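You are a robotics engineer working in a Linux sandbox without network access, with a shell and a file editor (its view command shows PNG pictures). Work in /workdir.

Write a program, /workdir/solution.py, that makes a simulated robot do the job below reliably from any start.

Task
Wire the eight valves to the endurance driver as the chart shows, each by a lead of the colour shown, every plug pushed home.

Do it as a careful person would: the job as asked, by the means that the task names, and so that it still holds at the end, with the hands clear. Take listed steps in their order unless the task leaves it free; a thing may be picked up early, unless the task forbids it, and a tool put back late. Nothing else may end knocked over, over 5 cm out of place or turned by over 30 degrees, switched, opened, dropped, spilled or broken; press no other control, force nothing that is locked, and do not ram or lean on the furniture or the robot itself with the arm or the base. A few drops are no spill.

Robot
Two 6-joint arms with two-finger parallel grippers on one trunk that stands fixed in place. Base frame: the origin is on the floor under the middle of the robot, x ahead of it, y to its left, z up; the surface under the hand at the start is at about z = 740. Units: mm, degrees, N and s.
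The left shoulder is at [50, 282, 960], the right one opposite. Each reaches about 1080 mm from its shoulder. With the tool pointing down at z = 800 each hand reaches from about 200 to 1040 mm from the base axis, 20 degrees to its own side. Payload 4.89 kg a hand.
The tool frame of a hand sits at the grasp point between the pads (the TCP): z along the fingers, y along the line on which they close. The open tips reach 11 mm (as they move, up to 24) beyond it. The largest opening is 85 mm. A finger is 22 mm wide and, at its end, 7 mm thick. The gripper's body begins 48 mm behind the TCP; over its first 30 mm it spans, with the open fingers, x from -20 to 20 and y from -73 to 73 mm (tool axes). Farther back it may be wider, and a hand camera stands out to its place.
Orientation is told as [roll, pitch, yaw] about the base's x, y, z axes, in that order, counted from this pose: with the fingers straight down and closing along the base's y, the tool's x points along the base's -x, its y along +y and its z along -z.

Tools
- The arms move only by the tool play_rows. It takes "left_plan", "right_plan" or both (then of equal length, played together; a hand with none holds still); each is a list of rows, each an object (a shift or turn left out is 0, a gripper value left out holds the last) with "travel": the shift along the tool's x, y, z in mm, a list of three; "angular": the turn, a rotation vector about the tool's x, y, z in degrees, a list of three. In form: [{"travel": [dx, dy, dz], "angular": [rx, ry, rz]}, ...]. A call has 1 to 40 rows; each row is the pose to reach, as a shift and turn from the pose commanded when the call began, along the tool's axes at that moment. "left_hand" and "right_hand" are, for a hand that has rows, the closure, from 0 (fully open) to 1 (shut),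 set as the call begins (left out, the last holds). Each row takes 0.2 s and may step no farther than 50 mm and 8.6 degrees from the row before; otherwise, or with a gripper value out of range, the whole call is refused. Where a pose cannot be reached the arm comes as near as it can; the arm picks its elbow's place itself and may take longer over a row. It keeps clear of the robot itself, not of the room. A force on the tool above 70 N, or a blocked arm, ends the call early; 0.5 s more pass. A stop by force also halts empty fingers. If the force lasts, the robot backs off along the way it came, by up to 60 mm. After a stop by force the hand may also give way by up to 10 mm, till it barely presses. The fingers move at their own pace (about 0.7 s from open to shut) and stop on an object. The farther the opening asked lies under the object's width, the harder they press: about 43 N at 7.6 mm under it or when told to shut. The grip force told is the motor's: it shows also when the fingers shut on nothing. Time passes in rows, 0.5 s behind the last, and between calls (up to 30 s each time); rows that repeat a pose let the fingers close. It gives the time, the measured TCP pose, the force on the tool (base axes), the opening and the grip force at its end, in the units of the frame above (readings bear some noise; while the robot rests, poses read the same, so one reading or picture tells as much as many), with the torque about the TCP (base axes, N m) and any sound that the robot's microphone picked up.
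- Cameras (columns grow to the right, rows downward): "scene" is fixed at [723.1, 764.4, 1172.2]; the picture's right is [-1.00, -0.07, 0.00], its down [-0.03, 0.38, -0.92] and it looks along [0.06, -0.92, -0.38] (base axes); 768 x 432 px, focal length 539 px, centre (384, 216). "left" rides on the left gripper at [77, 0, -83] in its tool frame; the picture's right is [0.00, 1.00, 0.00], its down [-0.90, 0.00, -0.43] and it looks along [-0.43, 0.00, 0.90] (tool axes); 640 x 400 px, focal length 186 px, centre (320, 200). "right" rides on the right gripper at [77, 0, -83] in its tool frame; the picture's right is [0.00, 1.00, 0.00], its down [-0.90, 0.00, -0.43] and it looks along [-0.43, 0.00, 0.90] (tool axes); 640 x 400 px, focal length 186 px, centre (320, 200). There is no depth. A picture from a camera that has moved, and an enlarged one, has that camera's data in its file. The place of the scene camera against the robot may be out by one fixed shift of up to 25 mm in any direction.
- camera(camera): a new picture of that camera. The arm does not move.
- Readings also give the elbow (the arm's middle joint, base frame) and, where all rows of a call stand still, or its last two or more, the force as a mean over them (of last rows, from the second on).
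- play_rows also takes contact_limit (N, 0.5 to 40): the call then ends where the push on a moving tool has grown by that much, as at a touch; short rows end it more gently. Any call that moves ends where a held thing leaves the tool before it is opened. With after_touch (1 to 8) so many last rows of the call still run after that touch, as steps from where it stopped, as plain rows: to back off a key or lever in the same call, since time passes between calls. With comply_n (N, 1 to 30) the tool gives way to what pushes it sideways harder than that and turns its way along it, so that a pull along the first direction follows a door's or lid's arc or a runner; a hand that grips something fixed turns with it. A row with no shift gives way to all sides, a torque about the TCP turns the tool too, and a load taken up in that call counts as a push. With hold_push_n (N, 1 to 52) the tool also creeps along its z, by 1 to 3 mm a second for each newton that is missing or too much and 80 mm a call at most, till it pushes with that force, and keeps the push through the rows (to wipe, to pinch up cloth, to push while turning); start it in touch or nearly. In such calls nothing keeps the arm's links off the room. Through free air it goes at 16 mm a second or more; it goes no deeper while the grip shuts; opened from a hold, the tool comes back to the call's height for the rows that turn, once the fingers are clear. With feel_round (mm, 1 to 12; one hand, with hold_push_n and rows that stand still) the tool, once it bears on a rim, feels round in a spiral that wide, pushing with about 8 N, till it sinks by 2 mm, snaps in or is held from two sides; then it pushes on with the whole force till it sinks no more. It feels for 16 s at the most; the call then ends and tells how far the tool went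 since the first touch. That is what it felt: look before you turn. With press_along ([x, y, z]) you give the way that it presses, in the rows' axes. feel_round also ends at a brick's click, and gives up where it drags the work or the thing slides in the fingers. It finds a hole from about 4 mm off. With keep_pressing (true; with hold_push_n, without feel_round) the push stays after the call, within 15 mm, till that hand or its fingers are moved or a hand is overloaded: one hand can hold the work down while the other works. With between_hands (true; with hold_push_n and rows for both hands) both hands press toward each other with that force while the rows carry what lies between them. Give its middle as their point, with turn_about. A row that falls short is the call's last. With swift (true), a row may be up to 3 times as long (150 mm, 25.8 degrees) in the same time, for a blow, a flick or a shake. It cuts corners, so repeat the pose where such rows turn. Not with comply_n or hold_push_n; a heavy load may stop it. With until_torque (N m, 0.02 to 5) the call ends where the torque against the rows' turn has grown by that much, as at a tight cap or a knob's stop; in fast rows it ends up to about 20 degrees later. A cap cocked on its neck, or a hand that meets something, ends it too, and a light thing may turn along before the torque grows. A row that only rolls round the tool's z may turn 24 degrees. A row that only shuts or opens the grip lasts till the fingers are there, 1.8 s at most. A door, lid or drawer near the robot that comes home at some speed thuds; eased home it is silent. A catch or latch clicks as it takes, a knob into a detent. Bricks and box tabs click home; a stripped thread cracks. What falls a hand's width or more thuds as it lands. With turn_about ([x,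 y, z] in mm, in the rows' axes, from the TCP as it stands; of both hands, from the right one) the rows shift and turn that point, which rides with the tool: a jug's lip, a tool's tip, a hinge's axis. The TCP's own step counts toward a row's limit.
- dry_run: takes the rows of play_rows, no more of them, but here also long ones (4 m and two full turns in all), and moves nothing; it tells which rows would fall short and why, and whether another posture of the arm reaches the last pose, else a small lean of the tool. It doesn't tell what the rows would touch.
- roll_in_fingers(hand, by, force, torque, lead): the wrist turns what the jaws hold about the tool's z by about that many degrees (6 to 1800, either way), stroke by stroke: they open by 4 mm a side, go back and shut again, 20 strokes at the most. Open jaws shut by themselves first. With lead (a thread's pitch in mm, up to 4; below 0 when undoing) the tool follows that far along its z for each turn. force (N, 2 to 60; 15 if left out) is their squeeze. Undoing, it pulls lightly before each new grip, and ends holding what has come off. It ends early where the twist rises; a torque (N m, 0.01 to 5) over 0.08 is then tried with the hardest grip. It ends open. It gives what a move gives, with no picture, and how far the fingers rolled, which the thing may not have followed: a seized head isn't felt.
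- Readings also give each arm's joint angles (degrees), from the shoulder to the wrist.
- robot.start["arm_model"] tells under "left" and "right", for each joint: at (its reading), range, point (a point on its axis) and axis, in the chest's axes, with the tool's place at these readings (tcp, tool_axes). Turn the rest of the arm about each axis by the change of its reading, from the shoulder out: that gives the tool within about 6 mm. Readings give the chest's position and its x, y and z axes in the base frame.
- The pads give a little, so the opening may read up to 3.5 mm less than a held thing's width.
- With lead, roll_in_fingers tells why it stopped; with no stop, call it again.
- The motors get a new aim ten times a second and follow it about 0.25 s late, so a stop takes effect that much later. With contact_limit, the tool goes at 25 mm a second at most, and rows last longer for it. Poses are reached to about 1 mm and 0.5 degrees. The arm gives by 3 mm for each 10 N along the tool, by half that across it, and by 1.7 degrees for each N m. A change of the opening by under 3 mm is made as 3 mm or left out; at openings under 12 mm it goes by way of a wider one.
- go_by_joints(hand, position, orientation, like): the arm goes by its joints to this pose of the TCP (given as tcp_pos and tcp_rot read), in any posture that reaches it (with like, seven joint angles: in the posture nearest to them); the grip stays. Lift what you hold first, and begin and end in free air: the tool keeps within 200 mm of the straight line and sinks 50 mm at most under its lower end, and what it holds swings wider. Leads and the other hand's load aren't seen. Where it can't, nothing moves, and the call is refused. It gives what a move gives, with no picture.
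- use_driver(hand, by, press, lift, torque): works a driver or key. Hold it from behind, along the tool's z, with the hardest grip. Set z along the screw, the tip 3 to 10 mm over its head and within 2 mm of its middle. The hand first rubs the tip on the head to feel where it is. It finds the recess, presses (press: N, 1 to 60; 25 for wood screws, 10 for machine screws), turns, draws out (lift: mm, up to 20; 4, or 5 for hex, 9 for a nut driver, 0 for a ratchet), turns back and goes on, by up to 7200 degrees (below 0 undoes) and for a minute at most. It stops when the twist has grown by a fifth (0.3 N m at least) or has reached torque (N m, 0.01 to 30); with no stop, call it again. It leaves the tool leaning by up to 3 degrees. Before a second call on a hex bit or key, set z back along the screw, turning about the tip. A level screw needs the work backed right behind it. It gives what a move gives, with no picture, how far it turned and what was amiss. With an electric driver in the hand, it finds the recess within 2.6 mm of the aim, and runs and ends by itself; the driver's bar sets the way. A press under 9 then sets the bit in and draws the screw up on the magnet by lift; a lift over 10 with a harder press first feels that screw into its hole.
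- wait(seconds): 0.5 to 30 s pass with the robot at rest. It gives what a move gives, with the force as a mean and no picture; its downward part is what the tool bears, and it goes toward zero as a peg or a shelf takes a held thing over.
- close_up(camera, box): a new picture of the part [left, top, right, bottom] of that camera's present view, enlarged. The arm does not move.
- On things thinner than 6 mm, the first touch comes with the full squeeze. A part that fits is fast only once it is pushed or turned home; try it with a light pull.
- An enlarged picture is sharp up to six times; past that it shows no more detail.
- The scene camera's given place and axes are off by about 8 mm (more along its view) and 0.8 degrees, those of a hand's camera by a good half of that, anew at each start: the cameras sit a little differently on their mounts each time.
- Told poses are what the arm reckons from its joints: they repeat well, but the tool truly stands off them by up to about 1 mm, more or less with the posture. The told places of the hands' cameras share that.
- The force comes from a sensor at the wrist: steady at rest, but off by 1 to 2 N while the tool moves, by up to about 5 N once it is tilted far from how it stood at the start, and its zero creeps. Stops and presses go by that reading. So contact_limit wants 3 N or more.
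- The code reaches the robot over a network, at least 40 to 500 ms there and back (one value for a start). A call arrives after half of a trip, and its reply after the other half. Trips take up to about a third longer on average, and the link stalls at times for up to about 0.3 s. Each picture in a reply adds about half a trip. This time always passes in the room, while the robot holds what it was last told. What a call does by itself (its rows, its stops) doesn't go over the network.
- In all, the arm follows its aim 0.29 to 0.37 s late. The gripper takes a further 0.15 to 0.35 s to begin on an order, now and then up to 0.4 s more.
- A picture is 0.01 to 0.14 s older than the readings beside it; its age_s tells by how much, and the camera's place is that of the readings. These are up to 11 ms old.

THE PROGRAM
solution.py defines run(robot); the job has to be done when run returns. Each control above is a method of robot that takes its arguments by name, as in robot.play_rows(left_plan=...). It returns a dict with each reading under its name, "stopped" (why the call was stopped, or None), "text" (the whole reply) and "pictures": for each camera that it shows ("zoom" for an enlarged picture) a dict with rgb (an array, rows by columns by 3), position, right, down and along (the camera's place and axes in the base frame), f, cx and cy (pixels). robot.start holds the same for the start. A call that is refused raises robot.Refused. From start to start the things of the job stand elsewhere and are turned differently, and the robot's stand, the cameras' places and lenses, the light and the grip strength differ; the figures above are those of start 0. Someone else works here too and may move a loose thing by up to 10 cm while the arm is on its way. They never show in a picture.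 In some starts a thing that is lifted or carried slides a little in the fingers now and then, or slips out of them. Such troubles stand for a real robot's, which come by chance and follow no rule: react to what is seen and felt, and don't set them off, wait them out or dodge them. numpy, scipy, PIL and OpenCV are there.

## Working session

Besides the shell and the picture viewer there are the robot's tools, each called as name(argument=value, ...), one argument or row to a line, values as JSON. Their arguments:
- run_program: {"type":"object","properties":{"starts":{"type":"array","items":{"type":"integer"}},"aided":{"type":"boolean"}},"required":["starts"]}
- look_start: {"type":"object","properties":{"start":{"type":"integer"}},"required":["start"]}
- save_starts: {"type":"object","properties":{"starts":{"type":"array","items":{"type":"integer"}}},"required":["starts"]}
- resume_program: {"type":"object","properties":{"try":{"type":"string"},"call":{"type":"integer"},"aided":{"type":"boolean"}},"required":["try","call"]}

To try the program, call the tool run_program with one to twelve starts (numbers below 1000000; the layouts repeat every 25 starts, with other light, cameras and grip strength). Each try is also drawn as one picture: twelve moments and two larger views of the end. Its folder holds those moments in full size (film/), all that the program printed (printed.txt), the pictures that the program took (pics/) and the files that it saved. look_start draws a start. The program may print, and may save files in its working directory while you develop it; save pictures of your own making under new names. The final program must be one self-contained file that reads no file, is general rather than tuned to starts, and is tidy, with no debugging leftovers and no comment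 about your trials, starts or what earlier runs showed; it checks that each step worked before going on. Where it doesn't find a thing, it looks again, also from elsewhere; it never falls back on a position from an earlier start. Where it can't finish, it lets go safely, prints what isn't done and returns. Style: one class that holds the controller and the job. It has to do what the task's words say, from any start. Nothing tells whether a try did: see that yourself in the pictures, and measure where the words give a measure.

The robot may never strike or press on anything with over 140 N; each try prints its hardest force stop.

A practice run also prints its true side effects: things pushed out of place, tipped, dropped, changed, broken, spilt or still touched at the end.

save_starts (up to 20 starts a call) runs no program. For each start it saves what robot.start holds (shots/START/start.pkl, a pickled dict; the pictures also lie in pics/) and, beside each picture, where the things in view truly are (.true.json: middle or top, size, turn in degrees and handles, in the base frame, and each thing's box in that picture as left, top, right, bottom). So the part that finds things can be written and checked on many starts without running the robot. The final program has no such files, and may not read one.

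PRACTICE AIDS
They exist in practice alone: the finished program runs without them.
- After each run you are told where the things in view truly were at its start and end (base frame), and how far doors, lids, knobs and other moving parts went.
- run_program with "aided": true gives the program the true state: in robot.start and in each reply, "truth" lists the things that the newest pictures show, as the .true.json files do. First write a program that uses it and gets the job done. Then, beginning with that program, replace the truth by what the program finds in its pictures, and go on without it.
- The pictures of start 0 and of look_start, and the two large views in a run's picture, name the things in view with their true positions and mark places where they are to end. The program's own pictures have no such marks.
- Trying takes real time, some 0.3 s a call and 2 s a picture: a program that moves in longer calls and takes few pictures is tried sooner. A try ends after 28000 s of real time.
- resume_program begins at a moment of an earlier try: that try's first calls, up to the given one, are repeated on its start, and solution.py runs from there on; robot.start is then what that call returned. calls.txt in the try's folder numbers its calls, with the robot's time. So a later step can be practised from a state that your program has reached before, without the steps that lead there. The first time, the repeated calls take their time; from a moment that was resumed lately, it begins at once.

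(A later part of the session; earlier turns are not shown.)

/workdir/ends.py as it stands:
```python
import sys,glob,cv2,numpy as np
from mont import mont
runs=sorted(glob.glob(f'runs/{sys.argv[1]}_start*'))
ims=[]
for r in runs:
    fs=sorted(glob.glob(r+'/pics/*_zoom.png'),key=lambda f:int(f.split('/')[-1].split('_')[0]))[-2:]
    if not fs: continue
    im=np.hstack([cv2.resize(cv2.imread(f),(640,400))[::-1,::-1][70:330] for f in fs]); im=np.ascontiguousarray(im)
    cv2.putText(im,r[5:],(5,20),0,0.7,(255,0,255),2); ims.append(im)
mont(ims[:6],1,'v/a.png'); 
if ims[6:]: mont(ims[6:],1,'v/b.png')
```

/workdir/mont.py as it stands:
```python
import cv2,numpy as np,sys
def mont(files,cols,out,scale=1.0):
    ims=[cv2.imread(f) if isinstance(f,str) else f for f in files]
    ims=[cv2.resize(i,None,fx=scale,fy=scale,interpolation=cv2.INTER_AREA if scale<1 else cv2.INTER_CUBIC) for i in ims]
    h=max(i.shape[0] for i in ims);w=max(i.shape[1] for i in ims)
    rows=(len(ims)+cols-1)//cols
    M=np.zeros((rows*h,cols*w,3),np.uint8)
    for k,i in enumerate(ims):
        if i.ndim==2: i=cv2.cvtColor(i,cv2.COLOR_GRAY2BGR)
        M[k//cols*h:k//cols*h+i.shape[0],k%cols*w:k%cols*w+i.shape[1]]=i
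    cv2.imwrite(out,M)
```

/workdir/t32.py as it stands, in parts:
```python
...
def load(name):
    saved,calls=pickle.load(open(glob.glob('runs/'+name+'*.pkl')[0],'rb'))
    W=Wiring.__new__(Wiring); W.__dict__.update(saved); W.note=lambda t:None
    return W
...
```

View /workdir/runs/029_start4011/film.png

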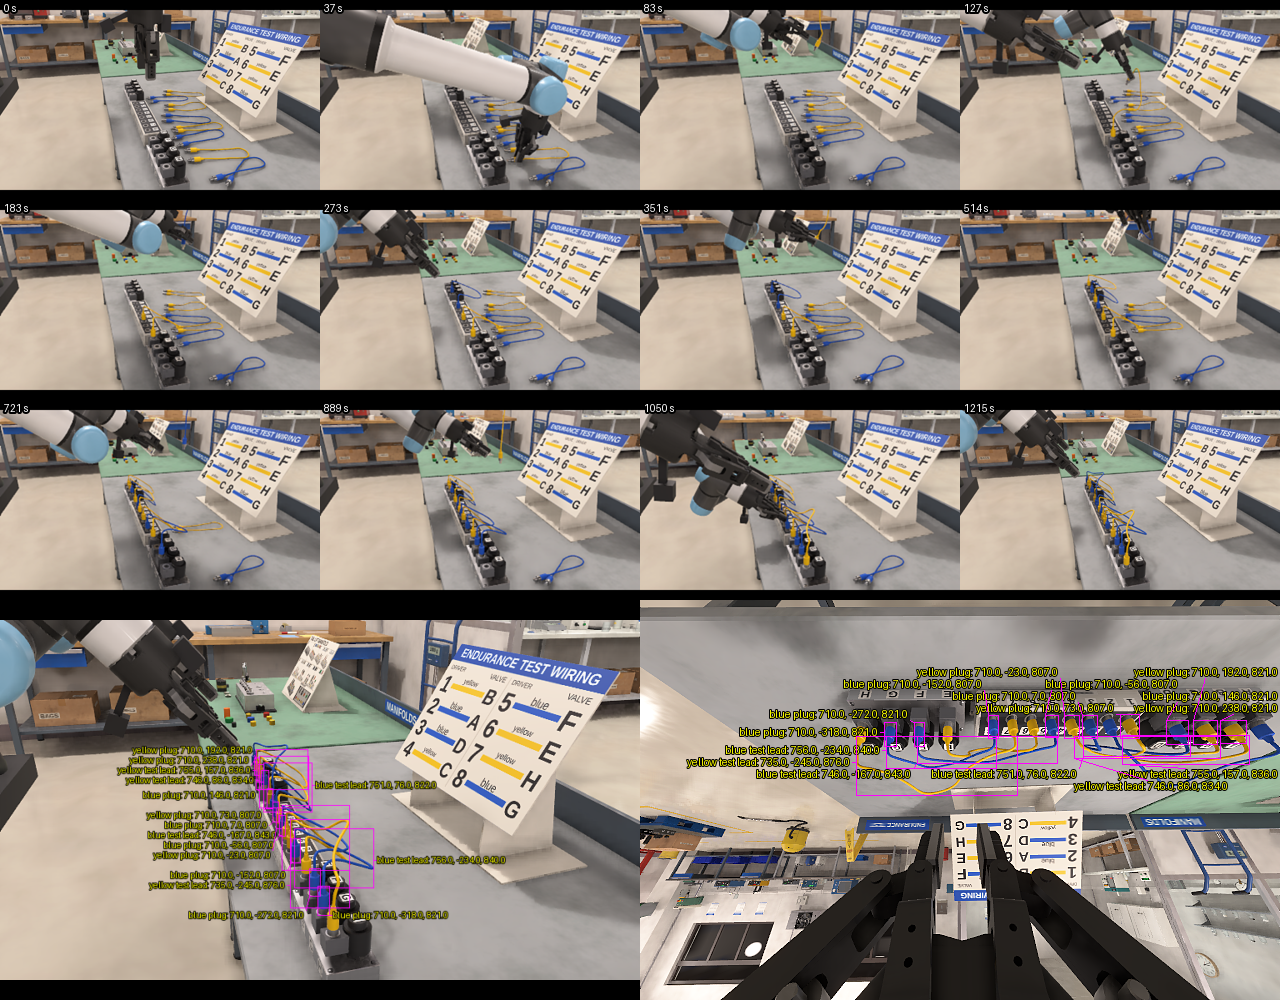

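```bash
cd /workdir; sed -n 420,520p runs/029_start4011/calls.txt | awk '{printf "%s:%s:%s  ", $1,$2,substr($4,1,4)} END{print ""}'; ls runs/029_start4011/pics/*.png | wc -l; ls runs/029_start4011/pics | tail -4; cat runs/029_start4011/pics/$(ls runs/029_start4011/pics | grep zoom.json | tail -1)
```

```text
420:810.1:play  421:811.5:play  422:813.6:play  423:816.0:play  424:818.3:play  425:820.5:play  426:820.7:clos  427:821.0:clos  428:823.6:play  429:823.8:clos  430:824.4:clos  431:828.0:play  432:828.2:clos  433:830.8:play  434:833.4:play  435:834.9:play  436:840.1:play  437:844.4:play  438:846.8:play  439:847.0:clos  440:847.6:clos  441:848.2:clos  442:857.2:wait  443:857.5:clos  444:858.0:clos  445:858.6:clos  446:866.4:wait  447:866.6:clos  448:867.1:clos  449:867.7:clos  450:870.0:play  451:870.2:clos  452:870.8:clos  453:871.2:clos  454:877.4:wait  455:877.6:clos  456:878.1:clos  457:878.7:clos  458:883.0:wait  459:883.2:clos  460:883.7:clos  461:884.3:clos  462:889.1:wait  463:889.3:clos  464:889.9:clos  465:890.5:clos  466:892.6:play  467:892.8:clos  468:894.5:play  469:896.3:play  470:896.6:clos  471:913.6:play  472:915.6:play  473:917.0:play  474:919.1:play  475:921.0:play  476:921.2:clos  477:921.7:clos  478:922.3:clos  479:929.7:wait  480:929.9:clos  481:930.5:clos  482:931.0:clos  483:939.1:wait  484:939.3:clos  485:939.8:clos  486:940.4:clos  487:942.4:play  488:942.5:clos  489:943.1:clos  490:943.6:clos  491:945.9:play  492:946.0:clos  493:947.9:play  494:948.1:clos  495:953.6:play  496:955.8:wait  497:956.8:play  498:957.9:play  499:960.6:play  500:963.4:play  501:966.2:play  502:966.4:clos  503:967.1:clos  504:967.7:clos  505:976.6:wait  506:976.8:clos  507:977.3:clos  508:977.9:clos  509:986.9:wait  510:987.1:clos  511:987.6:clos  512:988.2:clos  513:997.1:wait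  514:997.3:clos  515:997.9:clos  516:998.4:clos  517:1000.5:play  518:1000.7:clos  519:1001.2:clos  520:1001.7:clos  
276
684_zoom.json
684_zoom.png
685_zoom.json
685_zoom.png
{"position": [486.4, -208.5, 1043.9], "right": [-0.0011, 1.0, 0.0052], "down": [0.4141, -0.0042, 0.9102], "along": [0.9103, 0.0031, -0.4141], "f": 463.4, "cx": 326.2, "cy": 377.6, "age_s": 0.048}
```

run_program(
  starts=[5000,5002,5004,5005,5007,5009,5010,5013,5016,5018,5023,5024],
  aided=false,
)

```text
start 5000: the program ran to its end; ended at 1022 s after 571 calls; force stops 0; side effects: none; picture: runs/030_start5000/film.png
truly, at the start (base frame, mm): yellow test lead middle [1026.0, 246.0, 743.0]; yellow plug middle [924.0, 284.0, 747.0], turned -98.0 degrees; yellow plug middle [918.0, 237.0, 747.0], turned -98.0 degrees; blue test lead middle [1008.0, 135.0, 743.0]; blue plug middle [913.0, 186.0, 747.0], turned -105.0 degrees; blue plug middle [901.0, 138.0, 747.0], turned -106.0 degrees; blue test lead middle [933.0, -13.0, 743.0]; blue plug middle [831.0, 20.0, 747.0], turned -95.0 degrees; blue plug middle [827.0, -28.0, 747.0], turned -95.0 degrees; yellow test lead middle [931.0, 101.0, 744.0]; yellow plug middle [825.0, 102.0, 747.0], turned -78.0 degrees; yellow plug middle [830.0, 64.0, 747.0], turned -80.0 degrees; blue test lead middle [933.0, -198.0, 743.0]; blue plug middle [836.0, -151.0, 747.0], turned -103.0 degrees; blue plug middle [825.0, -198.0, 747.0], turned -103.0 degrees; yellow test lead middle [937.0, -104.0, 743.0]
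truly, at the end (base frame, mm): yellow test lead middle [753.0, 156.0, 832.0]; yellow plug middle [710.0, 238.0, 821.0], turned 162.0 degrees; yellow plug middle [710.0, 72.0, 807.0], turned 20.0 degrees; blue test lead middle [747.0, -169.0, 840.0]; blue plug middle [710.0, -57.0, 807.0], turned 158.0 degrees; blue plug middle [710.0, -272.0, 821.0], turned -2.0 degrees; blue test lead middle [756.0, -236.0, 838.0]; blue plug middle [710.0, -152.0, 807.0], turned 162.0 degrees; blue plug middle [710.0, -318.0, 821.0], turned 12.0 degrees; yellow test lead middle [732.0, -238.0, 881.0]; yellow plug middle [710.0, -120.0, 807.0], turned -131.0 degrees; yellow plug middle [710.0, -364.0, 821.0], turned -88.0 degrees; blue test lead middle [741.0, 164.0, 846.0]; blue plug middle [710.0, 284.0, 821.0], turned 179.0 degrees; blue plug middle [710.0, 40.0, 807.0], turned 21.0 degrees; yellow test lead middle [744.0, 88.0, 837.0]
All eight valves are wired.

start 5002: the program ran to its end; ended at 1072 s after 571 calls; force stops 0; side effects: none; picture: runs/030_start5002/film.png
truly, at the start (base frame, mm): yellow test lead middle [970.0, 272.0, 743.0]; yellow plug middle [863.0, 260.0, 747.0], turned -70.0 degrees; yellow plug middle [879.0, 214.0, 747.0], turned -70.0 degrees; blue test lead middle [959.0, 193.0, 743.0]; blue plug middle [859.0, 154.0, 747.0], turned -56.0 degrees; blue plug middle [886.0, 114.0, 747.0], turned -56.0 degrees; blue test lead middle [898.0, -66.0, 743.0]; blue plug middle [799.0, -24.0, 747.0], turned -100.0 degrees; blue plug middle [791.0, -71.0, 747.0], turned -100.0 degrees; yellow test lead middle [960.0, 97.0, 743.0]; yellow plug middle [861.0, 55.0, 747.0], turned -54.0 degrees; yellow plug middle [889.0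, 16.0, 747.0], turned -54.0 degrees; blue test lead middle [991.0, -225.0, 745.0]; blue plug middle [895.0, -197.0, 747.0], turned -91.0 degrees; blue plug middle [894.0, -245.0, 747.0], turned -90.0 degrees; yellow test lead middle [972.0, -153.0, 743.0]
truly, at the end (base frame, mm): yellow test lead middle [743.0, -206.0, 816.0]; yellow plug middle [710.0, -137.0, 807.0], turned 142.0 degrees; yellow plug middle [710.0, -276.0, 821.0], turned 8.0 degrees; blue test lead middle [744.0, -219.0, 837.0]; blue plug middle [710.0, -107.0, 807.0], turned 152.0 degrees; blue plug middle [710.0, -322.0, 821.0], turned 6.0 degrees; blue test lead middle [741.0, 115.0, 846.0]; blue plug middle [710.0, 234.0, 821.0], turned 178.0 degrees; blue plug middle [710.0, -10.0, 807.0], turned 24.0 degrees; yellow test lead middle [746.0, 34.0, 839.0]; yellow plug middle [710.0, 142.0, 821.0], turned 156.0 degrees; yellow plug middle [710.0, -74.0, 807.0], turned 25.0 degrees; blue test lead middle [750.0, -285.0, 822.0]; blue plug middle [710.0, -202.0, 807.0], turned 116.0 degrees; blue plug middle [710.0, -368.0, 821.0], turned 39.0 degrees; yellow test lead middle [753.0, 110.0, 834.0]
All eight valves are wired.

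start 5004: the program ran to its end; ended at 998 s after 564 calls; force stops 0; side effects: none; picture: runs/030_start5004/film.png
truly, at the start (base frame, mm): yellow test lead middle [965.0, 302.0, 743.0]; yellow plug middle [867.0, 348.0, 747.0], turned -102.0 degrees; yellow plug middle [857.0, 301.0, 747.0], turned -102.0 degrees; blue test lead middle [1003.0, 184.0, 743.0]; blue plug middle [921.0, 254.0, 747.0], turned -118.0 degrees; blue plug middle [899.0, 211.0, 747.0], turned -118.0 degrees; blue test lead middle [973.0, 77.0, 743.0]; blue plug middle [865.0, 76.0, 747.0], turned -77.0 degrees; blue plug middle [876.0, 29.0, 747.0], turned -77.0 degrees; yellow test lead middle [917.0, 198.0, 744.0]; yellow plug middle [812.0, 205.0, 747.0], turned -79.0 degrees; yellow plug middle [821.0, 158.0, 747.0], turned -80.0 degrees; blue test lead middle [966.0, -160.0, 745.0]; blue plug middle [874.0, -104.0, 747.0], turned -107.0 degrees; blue plug middle [858.0, -150.0, 747.0], turned -105.0 degrees; yellow test lead middle [900.0, -109.0, 743.0]
truly, at the end (base frame, mm): yellow test lead middle [750.0, -106.0, 822.0]; yellow plug middle [710.0, -37.0, 808.0], turned 144.0 degrees; yellow plug middle [710.0, -176.0, 821.0], turned 9.0 degrees; blue test lead middle [741.0, 212.0, 845.0]; blue plug middle [710.0, 334.0, 821.0], turned 168.0 degrees; blue plug middle [710.0, 90.0, 807.0], turned 21.0 degrees; blue test lead middle [745.0, -117.0, 841.0]; blue plug middle [710.0, -6.0, 807.0], turned 154.0 degrees; blue plug middle [710.0, -222.0, 821.0], turned 7.0 degrees; yellow test lead middle [751.0, 202.0, 824.0]; yellow plug middle [710.0, 288.0, 821.0], turned 149.0 degrees; yellow plug middle [710.0, 122.0, 807.0], turned 50.0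 degrees; blue test lead middle [755.0, -185.0, 838.0]; blue plug middle [710.0, -102.0, 807.0], turned 163.0 degrees; blue plug middle [710.0, -268.0, 821.0], turned 11.0 degrees; yellow test lead middle [742.0, -194.0, 854.0]
All eight valves are wired.

start 5005: the program ran to its end; ended at 1286 s after 559 calls; force stops 0; side effects: none; picture: runs/030_start5005/film.png
truly, at the start (base frame, mm): yellow test lead middle [962.0, 248.0, 743.0]; yellow plug middle [867.0, 300.0, 747.0], turned -106.0 degrees; yellow plug middle [854.0, 254.0, 747.0], turned -106.0 degrees; blue test lead middle [924.0, 175.0, 743.0]; blue plug middle [823.0, 213.0, 747.0], turned -97.0 degrees; blue plug middle [817.0, 165.0, 747.0], turned -97.0 degrees; blue test lead middle [926.0, 33.0, 743.0]; blue plug middle [818.0, 36.0, 747.0], turned -79.0 degrees; blue plug middle [827.0, -11.0, 747.0], turned -79.0 degrees; yellow test lead middle [933.0, 107.0, 743.0]; yellow plug middle [826.0, 123.0, 747.0], turned -86.0 degrees; yellow plug middle [830.0, 75.0, 747.0], turned -86.0 degrees; blue test lead middle [933.0, -204.0, 744.0]; blue plug middle [835.0, -154.0, 747.0], turned -103.0 degrees; blue plug middle [827.0, -201.0, 747.0], turned -104.0 degrees; yellow test lead middle [918.0, -92.0, 743.0]
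truly, at the end (base frame, mm): yellow test lead middle [749.0, -156.0, 820.0]; yellow plug middle [710.0, -87.0, 808.0], turned 143.0 degrees; yellow plug middle [710.0, -226.0, 821.0], turned 9.0 degrees; blue test lead middle [751.0, 78.0, 823.0]; blue plug middle [710.0, 146.0, 821.0], turned 171.0 degrees; blue plug middle [710.0, 7.0, 807.0], turned 21.0 degrees; blue test lead middle [754.0, -236.0, 835.0]; blue plug middle [710.0, -152.0, 807.0], turned 159.0 degrees; blue plug middle [710.0, -318.0, 821.0], turned 13.0 degrees; yellow test lead middle [741.0, -244.0, 848.0]; yellow plug middle [710.0, -120.0, 807.0], turned 148.0 degrees; yellow plug middle [710.0, -364.0, 821.0], turned 6.0 degrees; blue test lead middle [740.0, 164.0, 850.0]; blue plug middle [710.0, 40.0, 807.0], turned -155.0 degrees; blue plug middle [710.0, 284.0, 821.0], turned -1.0 degrees; yellow test lead middle [754.0, 155.0, 835.0]
All eight valves are wired.

start 5007: the program ran to its end; ended at 1196 s after 575 calls; force stops 0; side effects: none; picture: runs/030_start5007/film.png
truly, at the start (base frame, mm): yellow test lead middle [995.0, 356.0, 744.0]; yellow plug middle [900.0, 410.0, 747.0], turned -111.0 degrees; yellow plug middle [890.0, 371.0, 747.0], turned -110.0 degrees; blue test lead middle [965.0, 336.0, 745.0]; blue plug middle [866.0, 337.0, 748.0], turned 82.0 degrees; blue plug middle [865.0, 299.0, 747.0], turned 114.0 degrees; blue test lead middle [942.0, 107.0, 743.0]; blue plug middle [836.0, 129.0, 747.0], turned -89.0 degrees; blue plug middle [837.0, 81.0, 747.0], turned -89.0 degrees; yellow test lead middle [911.0, 177.0, 743.0]; yellow plug middle [815.0, 225.0, 747.0], turned -104.0 degrees; yellow plug middle [803.0,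 178.0, 747.0], turned -104.0 degrees; blue test lead middle [947.0, -87.0, 759.0]; blue plug middle [840.0, -77.0, 747.0], turned 62.0 degrees; blue plug middle [851.0, -114.0, 747.0], turned 139.0 degrees; yellow test lead middle [946.0, -34.0, 743.0]
truly, at the end (base frame, mm): yellow test lead middle [743.0, -57.0, 814.0]; yellow plug middle [710.0, 14.0, 807.0], turned 146.0 degrees; yellow plug middle [710.0, -126.0, 821.0], turned 2.0 degrees; blue test lead middle [729.0, 267.0, 879.0]; blue plug middle [710.0, 140.0, 807.0], turned 120.0 degrees; blue plug middle [710.0, 384.0, 821.0], turned 56.0 degrees; blue test lead middle [751.0, -140.0, 831.0]; blue plug middle [710.0, -52.0, 807.0], turned 153.0 degrees; blue plug middle [710.0, -218.0, 821.0], turned 3.0 degrees; yellow test lead middle [744.0, -140.0, 862.0]; yellow plug middle [710.0, -20.0, 807.0], turned -166.0 degrees; yellow plug middle [710.0, -264.0, 821.0], turned -48.0 degrees; blue test lead middle [735.0, -64.0, 835.0]; blue plug middle [710.0, 44.0, 807.0], turned 84.0 degrees; blue plug middle [710.0, -172.0, 821.0], turned 85.0 degrees; yellow test lead middle [746.0, 185.0, 838.0]
Setback: the lead is no longer there
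All eight valves are wired.

start 5009: the program ran to its end; ended at 1079 s after 554 calls; force stops 0; side effects: none; picture: runs/030_start5009/film.png
truly, at the start (base frame, mm): yellow test lead middle [931.0, 370.0, 743.0]; yellow plug middle [824.0, 384.0, 747.0], turned -85.0 degrees; yellow plug middle [828.0, 337.0, 747.0], turned -85.0 degrees; blue test lead middle [975.0, 216.0, 743.0]; blue plug middle [875.0, 255.0, 747.0], turned -98.0 degrees; blue plug middle [868.0, 207.0, 747.0], turned -98.0 degrees; blue test lead middle [921.0, 31.0, 743.0]; blue plug middle [823.0, 76.0, 747.0], turned -102.0 degrees; blue plug middle [814.0, 29.0, 747.0], turned -102.0 degrees; yellow test lead middle [978.0, 141.0, 743.0]; yellow plug middle [873.0, 160.0, 747.0], turned -90.0 degrees; yellow plug middle [873.0, 112.0, 747.0], turned -90.0 degrees; blue test lead middle [927.0, -115.0, 743.0]; blue plug middle [820.0, -98.0, 747.0], turned -86.0 degrees; blue plug middle [823.0, -146.0, 747.0], turned -86.0 degrees; yellow test lead middle [932.0, -46.0, 743.0]
truly, at the end (base frame, mm): yellow test lead middle [752.0, -113.0, 823.0]; yellow plug middle [710.0, -38.0, 807.0], turned 163.0 degrees; yellow plug middle [710.0, -176.0, 821.0], turned 4.0 degrees; blue test lead middle [754.0, -189.0, 835.0]; blue plug middle [710.0, -102.0, 807.0], turned 159.0 degrees; blue plug middle [710.0, -268.0, 821.0], turned 7.0 degrees; blue test lead middle [741.0, 215.0, 845.0]; blue plug middle [710.0, 334.0, 821.0], turned 177.0 degrees; blue plug middle [710.0, 90.0, 807.0], turned 21.0 degrees; yellow test lead middle [751.0, 206.0, 830.0]; yellow plug middle [710.0, 288.0, 821.0], turned 152.0 degrees; yellow plug middle [710.0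, 122.0, 807.0], turned 36.0 degrees; blue test lead middle [747.0, -113.0, 842.0]; blue plug middle [710.0, -6.0, 807.0], turned 163.0 degrees; blue plug middle [710.0, -222.0, 821.0], turned 9.0 degrees; yellow test lead middle [744.0, 135.0, 836.0]
All eight valves are wired.

start 5010: the program ran to its end; ended at 1194 s after 559 calls; force stops 0; side effects: none; picture: runs/030_start5010/film.png
truly, at the start (base frame, mm): yellow test lead middle [985.0, 404.0, 743.0]; yellow plug middle [878.0, 424.0, 747.0], turned -88.0 degrees; yellow plug middle [880.0, 376.0, 747.0], turned -88.0 degrees; blue test lead middle [950.0, 240.0, 744.0]; blue plug middle [871.0, 316.0, 747.0], turned -124.0 degrees; blue plug middle [852.0, 278.0, 747.0], turned -125.0 degrees; blue test lead middle [931.0, 111.0, 743.0]; blue plug middle [827.0, 138.0, 747.0], turned -92.0 degrees; blue plug middle [826.0, 91.0, 747.0], turned -92.0 degrees; yellow test lead middle [921.0, 233.0, 746.0]; yellow plug middle [822.0, 242.0, 748.0], turned 76.0 degrees; yellow plug middle [822.0, 197.0, 747.0], turned 116.0 degrees; blue test lead middle [976.0, -108.0, 743.0]; blue plug middle [881.0, -56.0, 747.0], turned -105.0 degrees; blue plug middle [869.0, -102.0, 747.0], turned -105.0 degrees; yellow test lead middle [910.0, -27.0, 743.0]
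truly, at the end (base frame, mm): yellow test lead middle [747.0, -55.0, 820.0]; yellow plug middle [710.0, 13.0, 807.0], turned 143.0 degrees; yellow plug middle [710.0, -126.0, 821.0], turned 7.0 degrees; blue test lead middle [742.0, 261.0, 849.0]; blue plug middle [710.0, 384.0, 821.0], turned 167.0 degrees; blue plug middle [710.0, 140.0, 807.0], turned 23.0 degrees; blue test lead middle [745.0, -68.0, 839.0]; blue plug middle [710.0, 44.0, 807.0], turned 158.0 degrees; blue plug middle [710.0, -172.0, 821.0], turned 2.0 degrees; yellow test lead middle [740.0, -145.0, 849.0]; yellow plug middle [710.0, -264.0, 821.0], turned 175.0 degrees; yellow plug middle [710.0, -20.0, 807.0], turned -28.0 degrees; blue test lead middle [755.0, -136.0, 834.0]; blue plug middle [710.0, -52.0, 807.0], turned 161.0 degrees; blue plug middle [710.0, -218.0, 821.0], turned 4.0 degrees; yellow test lead middle [745.0, 184.0, 837.0]
All eight valves are wired.

start 5013: the program ran to its end; ended at 1077 s after 580 calls; force stops 0; side effects: none; picture: runs/030_start5013/film.png
truly, at the start (base frame, mm): yellow test lead middle [932.0, 385.0, 743.0]; yellow plug middle [824.0, 394.0, 747.0], turned -82.0 degrees; yellow plug middle [831.0, 347.0, 747.0], turned -82.0 degrees; blue test lead middle [967.0, 249.0, 743.0]; blue plug middle [860.0, 257.0, 747.0], turned -81.0 degrees; blue plug middle [868.0, 210.0, 747.0], turned -81.0 degrees; blue test lead middle [915.0, 61.0, 745.0]; blue plug middle [808.0, 86.0, 747.0], turned -92.0 degrees; blue plug middle [814.0, 41.0, 747.0], turned -92.0 degrees; yellow test lead middle [933.0, 140.0, 743.0]; yellow plug middle [829.0, 170.0, 747.0], turned -94.0 degrees; yellow plug middle [826.0, 123.0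, 747.0], turned -94.0 degrees; blue test lead middle [1004.0, -101.0, 743.0]; blue plug middle [897.0, -87.0, 747.0], turned -85.0 degrees; blue plug middle [902.0, -134.0, 747.0], turned -85.0 degrees; yellow test lead middle [901.0, -1.0, 744.0]
truly, at the end (base frame, mm): yellow test lead middle [749.0, -112.0, 814.0]; yellow plug middle [710.0, -37.0, 807.0], turned 155.0 degrees; yellow plug middle [710.0, -176.0, 821.0], turned 3.0 degrees; blue test lead middle [753.0, -190.0, 833.0]; blue plug middle [710.0, -102.0, 807.0], turned 154.0 degrees; blue plug middle [710.0, -268.0, 821.0], turned 10.0 degrees; blue test lead middle [745.0, -114.0, 836.0]; blue plug middle [710.0, -6.0, 807.0], turned 162.0 degrees; blue plug middle [710.0, -222.0, 821.0], turned 11.0 degrees; yellow test lead middle [754.0, 205.0, 834.0]; yellow plug middle [710.0, 288.0, 821.0], turned 172.0 degrees; yellow plug middle [710.0, 122.0, 807.0], turned 19.0 degrees; blue test lead middle [742.0, 212.0, 849.0]; blue plug middle [710.0, 334.0, 821.0], turned 171.0 degrees; blue plug middle [710.0, 90.0, 807.0], turned 31.0 degrees; yellow test lead middle [745.0, 135.0, 836.0]
All eight valves are wired.

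start 5016: the program ran to its end; ended at 1122 s after 629 calls; force stops 0; side effects: none; picture: runs/030_start5016/film.png
truly, at the start (base frame, mm): yellow test lead middle [984.0, 421.0, 743.0]; yellow plug middle [881.0, 456.0, 747.0], turned -96.0 degrees; yellow plug middle [876.0, 408.0, 747.0], turned -96.0 degrees; blue test lead middle [996.0, 279.0, 744.0]; blue plug middle [903.0, 291.0, 747.0], turned -105.0 degrees; blue plug middle [891.0, 245.0, 747.0], turned -105.0 degrees; blue test lead middle [897.0, 132.0, 743.0]; blue plug middle [797.0, 172.0, 747.0], turned -98.0 degrees; blue plug middle [790.0, 124.0, 747.0], turned -98.0 degrees; yellow test lead middle [926.0, 254.0, 743.0]; yellow plug middle [823.0, 290.0, 747.0], turned -93.0 degrees; yellow plug middle [820.0, 242.0, 747.0], turned -93.0 degrees; blue test lead middle [937.0, -57.0, 743.0]; blue plug middle [854.0, -7.0, 747.0], turned -124.0 degrees; blue plug middle [827.0, -47.0, 747.0], turned -124.0 degrees; yellow test lead middle [925.0, 52.0, 743.0]
truly, at the end (base frame, mm): yellow test lead middle [745.0, -7.0, 817.0]; yellow plug middle [710.0, 63.0, 807.0], turned 144.0 degrees; yellow plug middle [710.0, -76.0, 821.0], turned 8.0 degrees; blue test lead middle [738.0, 318.0, 855.0]; blue plug middle [710.0, 434.0, 821.0], turned -157.0 degrees; blue plug middle [710.0, 190.0, 807.0], turned 4.0 degrees; blue test lead middle [751.0, 227.0, 824.0]; blue plug middle [710.0, 296.0, 821.0], turned 174.0 degrees; blue plug middle [710.0, 157.0, 807.0], turned 18.0 degrees; yellow test lead middle [755.0, 304.0, 837.0]; yellow plug middle [710.0, 388.0, 821.0], turned 167.0 degrees; yellow plug middle [710.0, 222.0, 807.0], turned 6.0 degrees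; blue test lead middle [741.0, -16.0, 837.0]; blue plug middle [710.0, 94.0, 807.0], turned 151.0 degrees; blue plug middle [710.0, -122.0, 821.0], turned 46.0 degrees; yellow test lead middle [747.0, 238.0, 841.0]
Setback: the fingers missed the hanging plug
Setback: the fingers missed the hanging plug
All eight valves are wired.

start 5018: the program ran to its end; ended at 1082 s after 553 calls; force stops 0; side effects: none; picture: runs/030_start5018/film.png
truly, at the start (base frame, mm): yellow test lead middle [997.0, 303.0, 743.0]; yellow plug middle [896.0, 344.0, 747.0], turned -99.0 degrees; yellow plug middle [889.0, 296.0, 747.0], turned -99.0 degrees; blue test lead middle [916.0, 230.0, 744.0]; blue plug middle [818.0, 280.0, 747.0], turned -103.0 degrees; blue plug middle [811.0, 233.0, 747.0], turned -105.0 degrees; blue test lead middle [937.0, 52.0, 743.0]; blue plug middle [831.0, 68.0, 747.0], turned -86.0 degrees; blue plug middle [835.0, 20.0, 747.0], turned -86.0 degrees; yellow test lead middle [952.0, 168.0, 745.0]; yellow plug middle [846.0, 177.0, 747.0], turned -80.0 degrees; yellow plug middle [849.0, 130.0, 747.0], turned -85.0 degrees; blue test lead middle [957.0, -123.0, 743.0]; blue plug middle [851.0, -106.0, 747.0], turned -86.0 degrees; blue plug middle [854.0, -154.0, 747.0], turned -86.0 degrees; yellow test lead middle [958.0, -24.0, 743.0]
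truly, at the end (base frame, mm): yellow test lead middle [749.0, -106.0, 820.0]; yellow plug middle [710.0, -37.0, 807.0], turned 143.0 degrees; yellow plug middle [710.0, -176.0, 821.0], turned 7.0 degrees; blue test lead middle [745.0, -119.0, 839.0]; blue plug middle [710.0, -7.0, 807.0], turned 156.0 degrees; blue plug middle [710.0, -222.0, 821.0], turned -1.0 degrees; blue test lead middle [739.0, 215.0, 844.0]; blue plug middle [710.0, 334.0, 821.0], turned 176.0 degrees; blue plug middle [710.0, 90.0, 807.0], turned 28.0 degrees; yellow test lead middle [747.0, -190.0, 845.0]; yellow plug middle [710.0, -70.0, 807.0], turned 167.0 degrees; yellow plug middle [710.0, -314.0, 821.0], turned -44.0 degrees; blue test lead middle [750.0, 133.0, 816.0]; blue plug middle [710.0, 196.0, 821.0], turned 175.0 degrees; blue plug middle [709.0, 59.0, 807.0], turned 28.0 degrees; yellow test lead middle [745.0, 138.0, 839.0]
All eight valves are wired.

start 5023: the program ran to its end; ended at 1075 s after 596 calls; force stops 0; side effects: none; picture: runs/030_start5023/film.png
truly, at the start (base frame, mm): yellow test lead middle [1000.0, 354.0, 743.0]; yellow plug middle [892.0, 366.0, 747.0], turned -84.0 degrees; yellow plug middle [898.0, 318.0, 747.0], turned -84.0 degrees; blue test lead middle [960.0, 216.0, 743.0]; blue plug middle [862.0, 261.0, 747.0], turned -101.0 degrees; blue plug middle [852.0, 214.0, 747.0], turned -102.0 degrees; blue test lead middle [898.0, 53.0, 743.0]; blue plug middle [792.0, 72.0, 747.0], turned -87.0 degrees; blue plug middle [794.0, 24.0, 747.0], turned -87.0 degrees; yellow test lead middle [955.0, 144.0, 760.0]; yellow plug middle [905.0, 162.0, 747.0], turned -105.0 degrees; yellow plug middle [893.0,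 115.0, 747.0], turned -105.0 degrees; blue test lead middle [996.0, -151.0, 743.0]; blue plug middle [912.0, -83.0, 747.0], turned -116.0 degrees; blue plug middle [891.0, -126.0, 747.0], turned -116.0 degrees; yellow test lead middle [895.0, -45.0, 743.0]
truly, at the end (base frame, mm): yellow test lead middle [747.0, -107.0, 819.0]; yellow plug middle [710.0, -37.0, 808.0], turned 146.0 degrees; yellow plug middle [710.0, -176.0, 821.0], turned 7.0 degrees; blue test lead middle [748.0, 128.0, 819.0]; blue plug middle [710.0, 196.0, 821.0], turned 169.0 degrees; blue plug middle [710.0, 57.0, 807.0], turned 19.0 degrees; blue test lead middle [747.0, -115.0, 841.0]; blue plug middle [710.0, -7.0, 807.0], turned 163.0 degrees; blue plug middle [710.0, -222.0, 821.0], turned 12.0 degrees; yellow test lead middle [732.0, 237.0, 844.0]; yellow plug middle [710.0, 288.0, 821.0], turned 144.0 degrees; yellow plug middle [710.0, 122.0, 807.0], turned 3.0 degrees; blue test lead middle [740.0, 215.0, 846.0]; blue plug middle [710.0, 334.0, 821.0], turned 179.0 degrees; blue plug middle [710.0, 90.0, 807.0], turned 26.0 degrees; yellow test lead middle [731.0, -192.0, 876.0]
All eight valves are wired.

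start 5024: the program ran to its end; ended at 989 s after 554 calls; force stops 0; side effects: none; picture: runs/030_start5024/film.png
truly, at the start (base frame, mm): yellow test lead middle [994.0, 409.0, 743.0]; yellow plug middle [886.0, 406.0, 747.0], turned -76.0 degrees; yellow plug middle [898.0, 360.0, 747.0], turned -76.0 degrees; blue test lead middle [925.0, 335.0, 743.0]; blue plug middle [817.0, 313.0, 747.0], turned -56.0 degrees; blue plug middle [844.0, 273.0, 747.0], turned -56.0 degrees; blue test lead middle [967.0, 105.0, 743.0]; blue plug middle [860.0, 123.0, 747.0], turned -87.0 degrees; blue plug middle [863.0, 75.0, 747.0], turned -87.0 degrees; yellow test lead middle [966.0, 187.0, 743.0]; yellow plug middle [859.0, 206.0, 747.0], turned -87.0 degrees; yellow plug middle [862.0, 158.0, 747.0], turned -87.0 degrees; blue test lead middle [985.0, -83.0, 743.0]; blue plug middle [882.0, -50.0, 747.0], turned -95.0 degrees; blue plug middle [879.0, -98.0, 747.0], turned -95.0 degrees; yellow test lead middle [949.0, 1.0, 743.0]
truly, at the end (base frame, mm): yellow test lead middle [750.0, 256.0, 830.0]; yellow plug middle [710.0, 338.0, 821.0], turned 162.0 degrees; yellow plug middle [710.0, 172.0, 807.0], turned 20.0 degrees; blue test lead middle [745.0, -70.0, 842.0]; blue plug middle [710.0, 44.0, 807.0], turned 161.0 degrees; blue plug middle [710.0, -172.0, 821.0], turned -30.0 degrees; blue test lead middle [753.0, -140.0, 834.0]; blue plug middle [710.0, -52.0, 807.0], turned 149.0 degrees; blue plug middle [710.0, -218.0, 821.0], turned 11.0 degrees; yellow test lead middle [745.0, -57.0, 817.0]; yellow plug middle [710.0, 13.0, 807.0], turned 147.0 degrees; yellow plug middle [710.0, -126.0, 821.0], turned 5.0 degrees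; blue test lead middle [740.0, 264.0, 845.0]; blue plug middle [710.0, 384.0, 821.0], turned 175.0 degrees; blue plug middle [710.0, 140.0, 807.0], turned 28.0 degrees; yellow test lead middle [742.0, -141.0, 848.0]
All eight valves are wired.
```

```bash
cd /workdir; python ends.py 030; cmp solution.py runs/030_start5024/solution.py && cmp solution.py runs/029_start4001/solution.py && echo identical; cat runs/029_*/printed.txt runs/030_*/printed.txt | sort | uniq -c; python - <<'E'
import glob,json
r='runs/029_start4011'
calls=[l.split() for l in open(r+'/calls.txt')]
shots=[c for c in calls if c[3] in('close_up','camera')]
fs=sorted([f for f in glob.glob(r+'/pics/*.png')],key=lambda f:int(f.split('/')[-1].split('_')[0]))
print(len(shots),len(fs),fs[:4])
fs=fs[len(fs)-len(shots):]
# pairs of pictures taken straight down from high up = a look over the table for a lead
for c,f in zip(shots,fs):
    d=json.load(open(f[:-4]+'.json'))
    if d['along'][2]<-0.9 and 1100<d['position'][2]<1200 and int(c[0])>18: print(c[0],c[1],f.split('/')[-1],d['position'])
E
```

```text
identical
     24 All eight valves are wired.
      2 Setback: the fingers missed the hanging plug
      1 Setback: the lead is no longer there
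      2 Setback: the lead slipped out of the fingers
273 276 ['runs/029_start4011/pics/000_scene.png', 'runs/029_start4011/pics/000_left.png', 'runs/029_start4011/pics/000_right.png', 'runs/029_start4011/pics/002_left.png']
```

View /workdir/v/a.png

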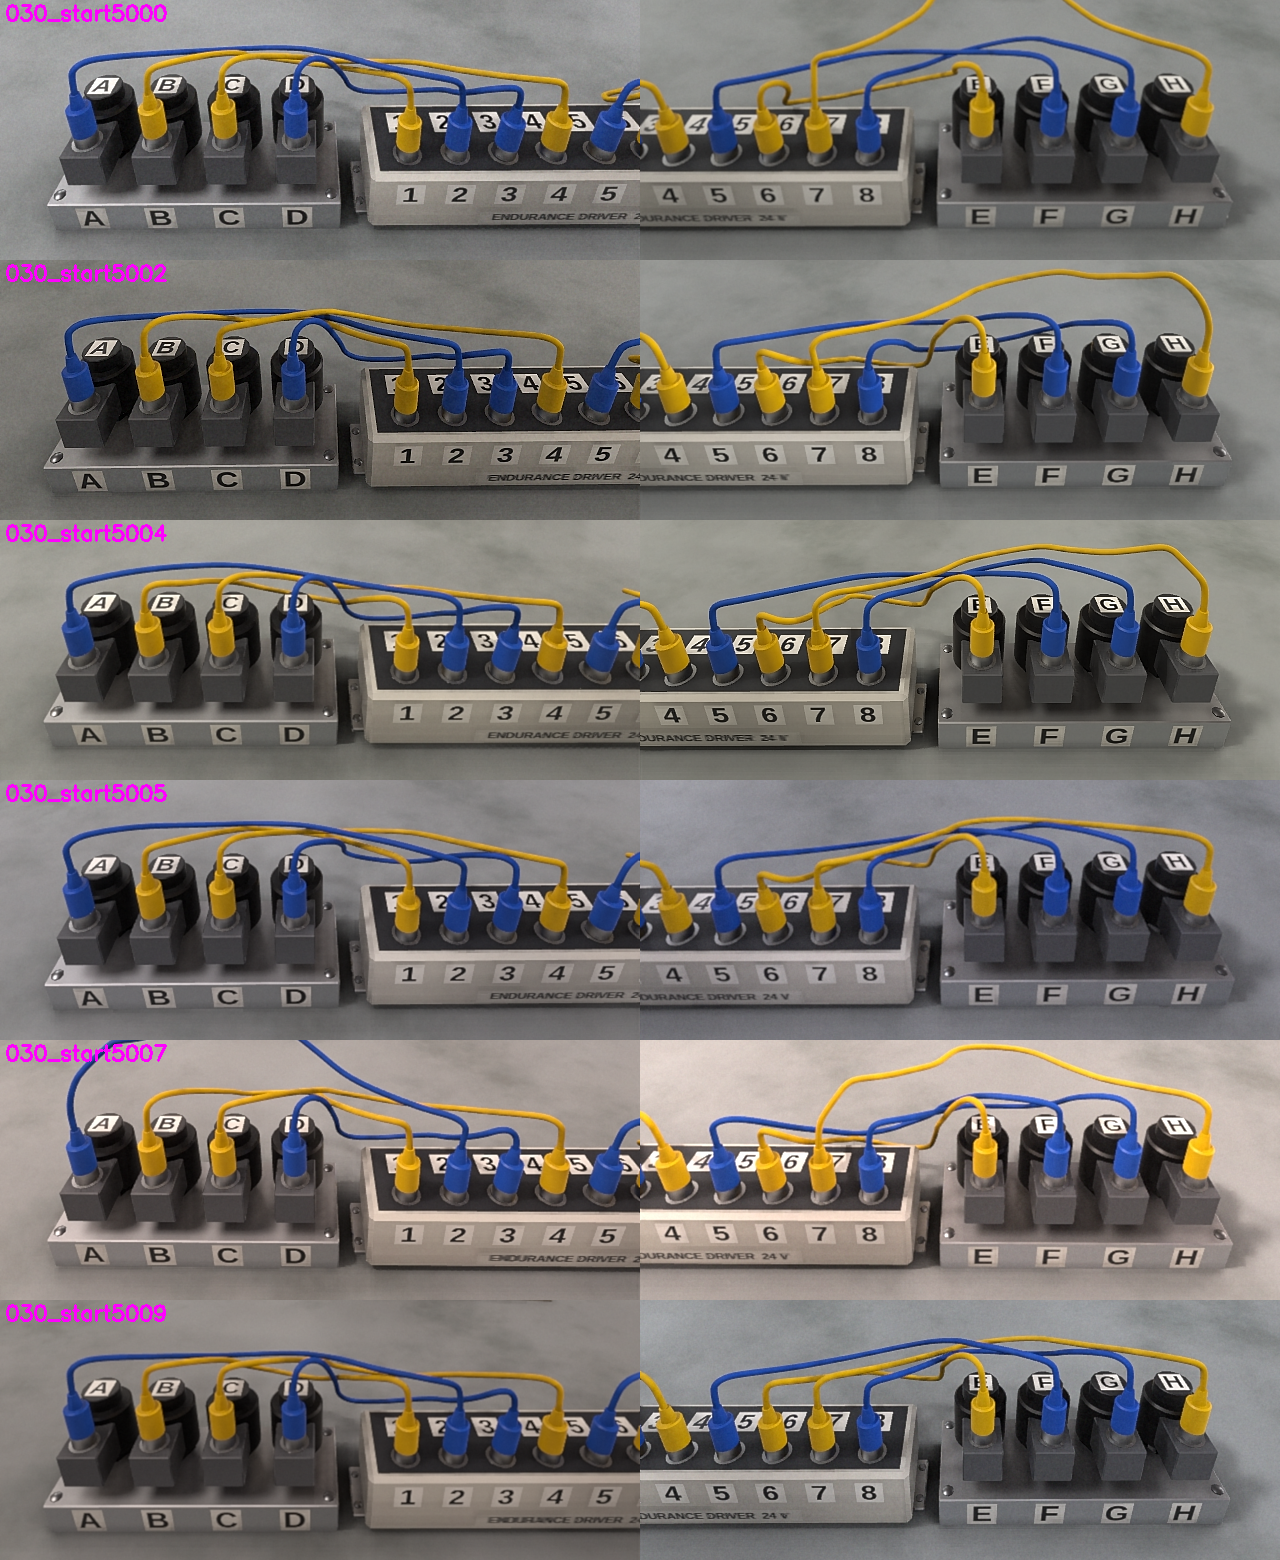

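View /workdir/v/b.png

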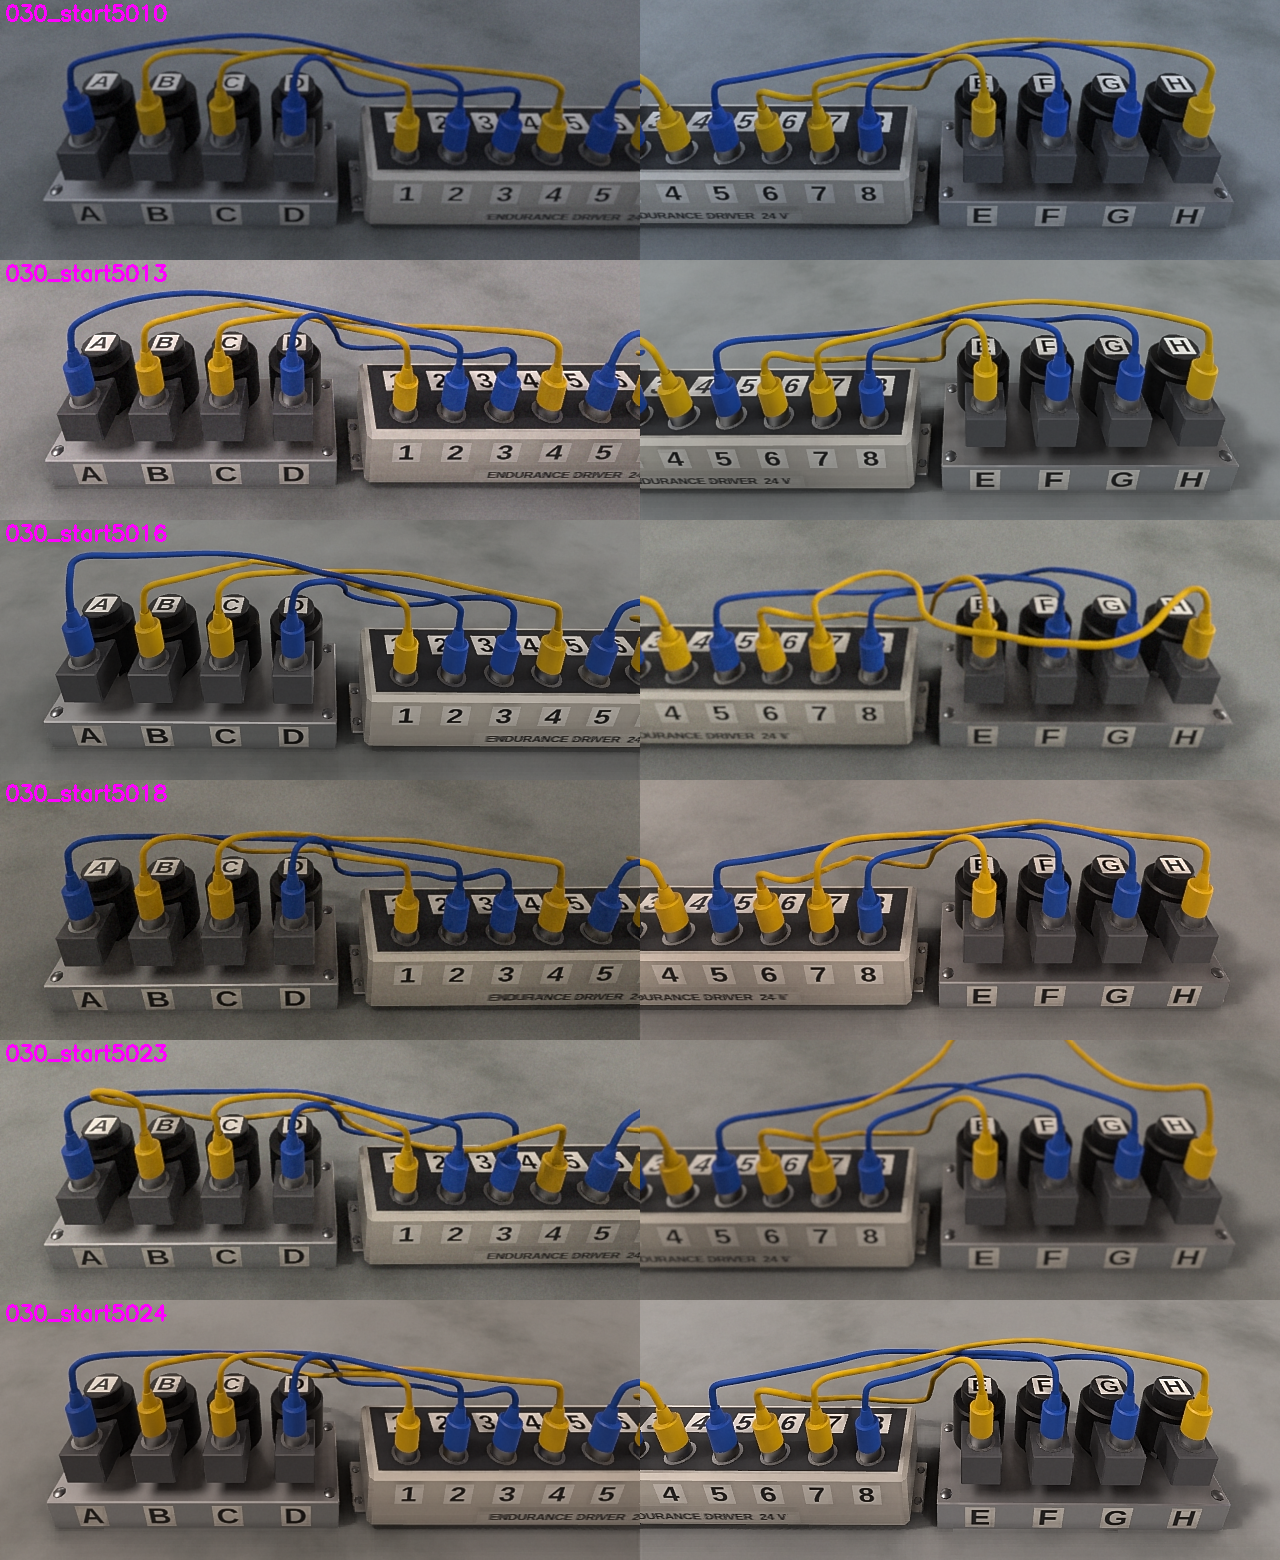

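```bash
cd /workdir; python - <<'E'
import glob,json,numpy as np
# a pick from the table needs one close look with the hand camera low over the table
for r in sorted(glob.glob('runs/029_*')+glob.glob('runs/030_*')):
    fs=sorted(glob.glob(r+'/pics/*_zoom.json'),key=lambda f:int(f.split('/')[-1].split('_')[0]))
    ds=[json.load(open(f)) for f in fs]
    low=[d for d in ds if d['along'][2]<-0.6 and d['position'][2]<960 and d['position'][0]>700 and abs(d['position'][2]-910)<50 and d['along'][2]<-0.72]
    print(r[5:],len(low),end=' | ')
E
echo; python -c "import ast;t=ast.parse(open('solution.py').read());print([ (type(n).__name__,n.name) for n in t.body if hasattr(n,'name')])"; grep -nE "^\s*#" solution.py
```

```text
029_start4001 8 | 029_start4003 8 | 029_start4006 8 | 029_start4008 8 | 029_start4011 9 | 029_start4012 8 | 029_start4014 8 | 029_start4015 8 | 029_start4017 8 | 029_start4019 8 | 029_start4020 8 | 029_start4022 8 | 030_start5000 8 | 030_start5002 8 | 030_start5004 8 | 030_start5005 8 | 030_start5007 9 | 030_start5009 8 | 030_start5010 8 | 030_start5013 7 | 030_start5016 8 | 030_start5018 8 | 030_start5023 8 | 030_start5024 8 | 
[('ClassDef', 'Trouble'), ('ClassDef', 'Wiring'), ('FunctionDef', 'run')]
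25:# A plug is held tip down at this place and along this axis of the tool, pitched by HOLD_PITCH.
30:# The row of sockets from left to right: place along the row and height over the table.
39:# A plug along its axis, counted from the middle of its coloured body toward the cord.
67:    # Geometry
121:    # Motion
202:    # Cameras
285:    # The sockets
393:    # The chart
486:    # The plugs
685:    # Getting ready
730:    # Picking a lead off the table
902:    # Handing over
1039:    # Plugging in
1179:    # Recovering
1245:    # The whole job
```

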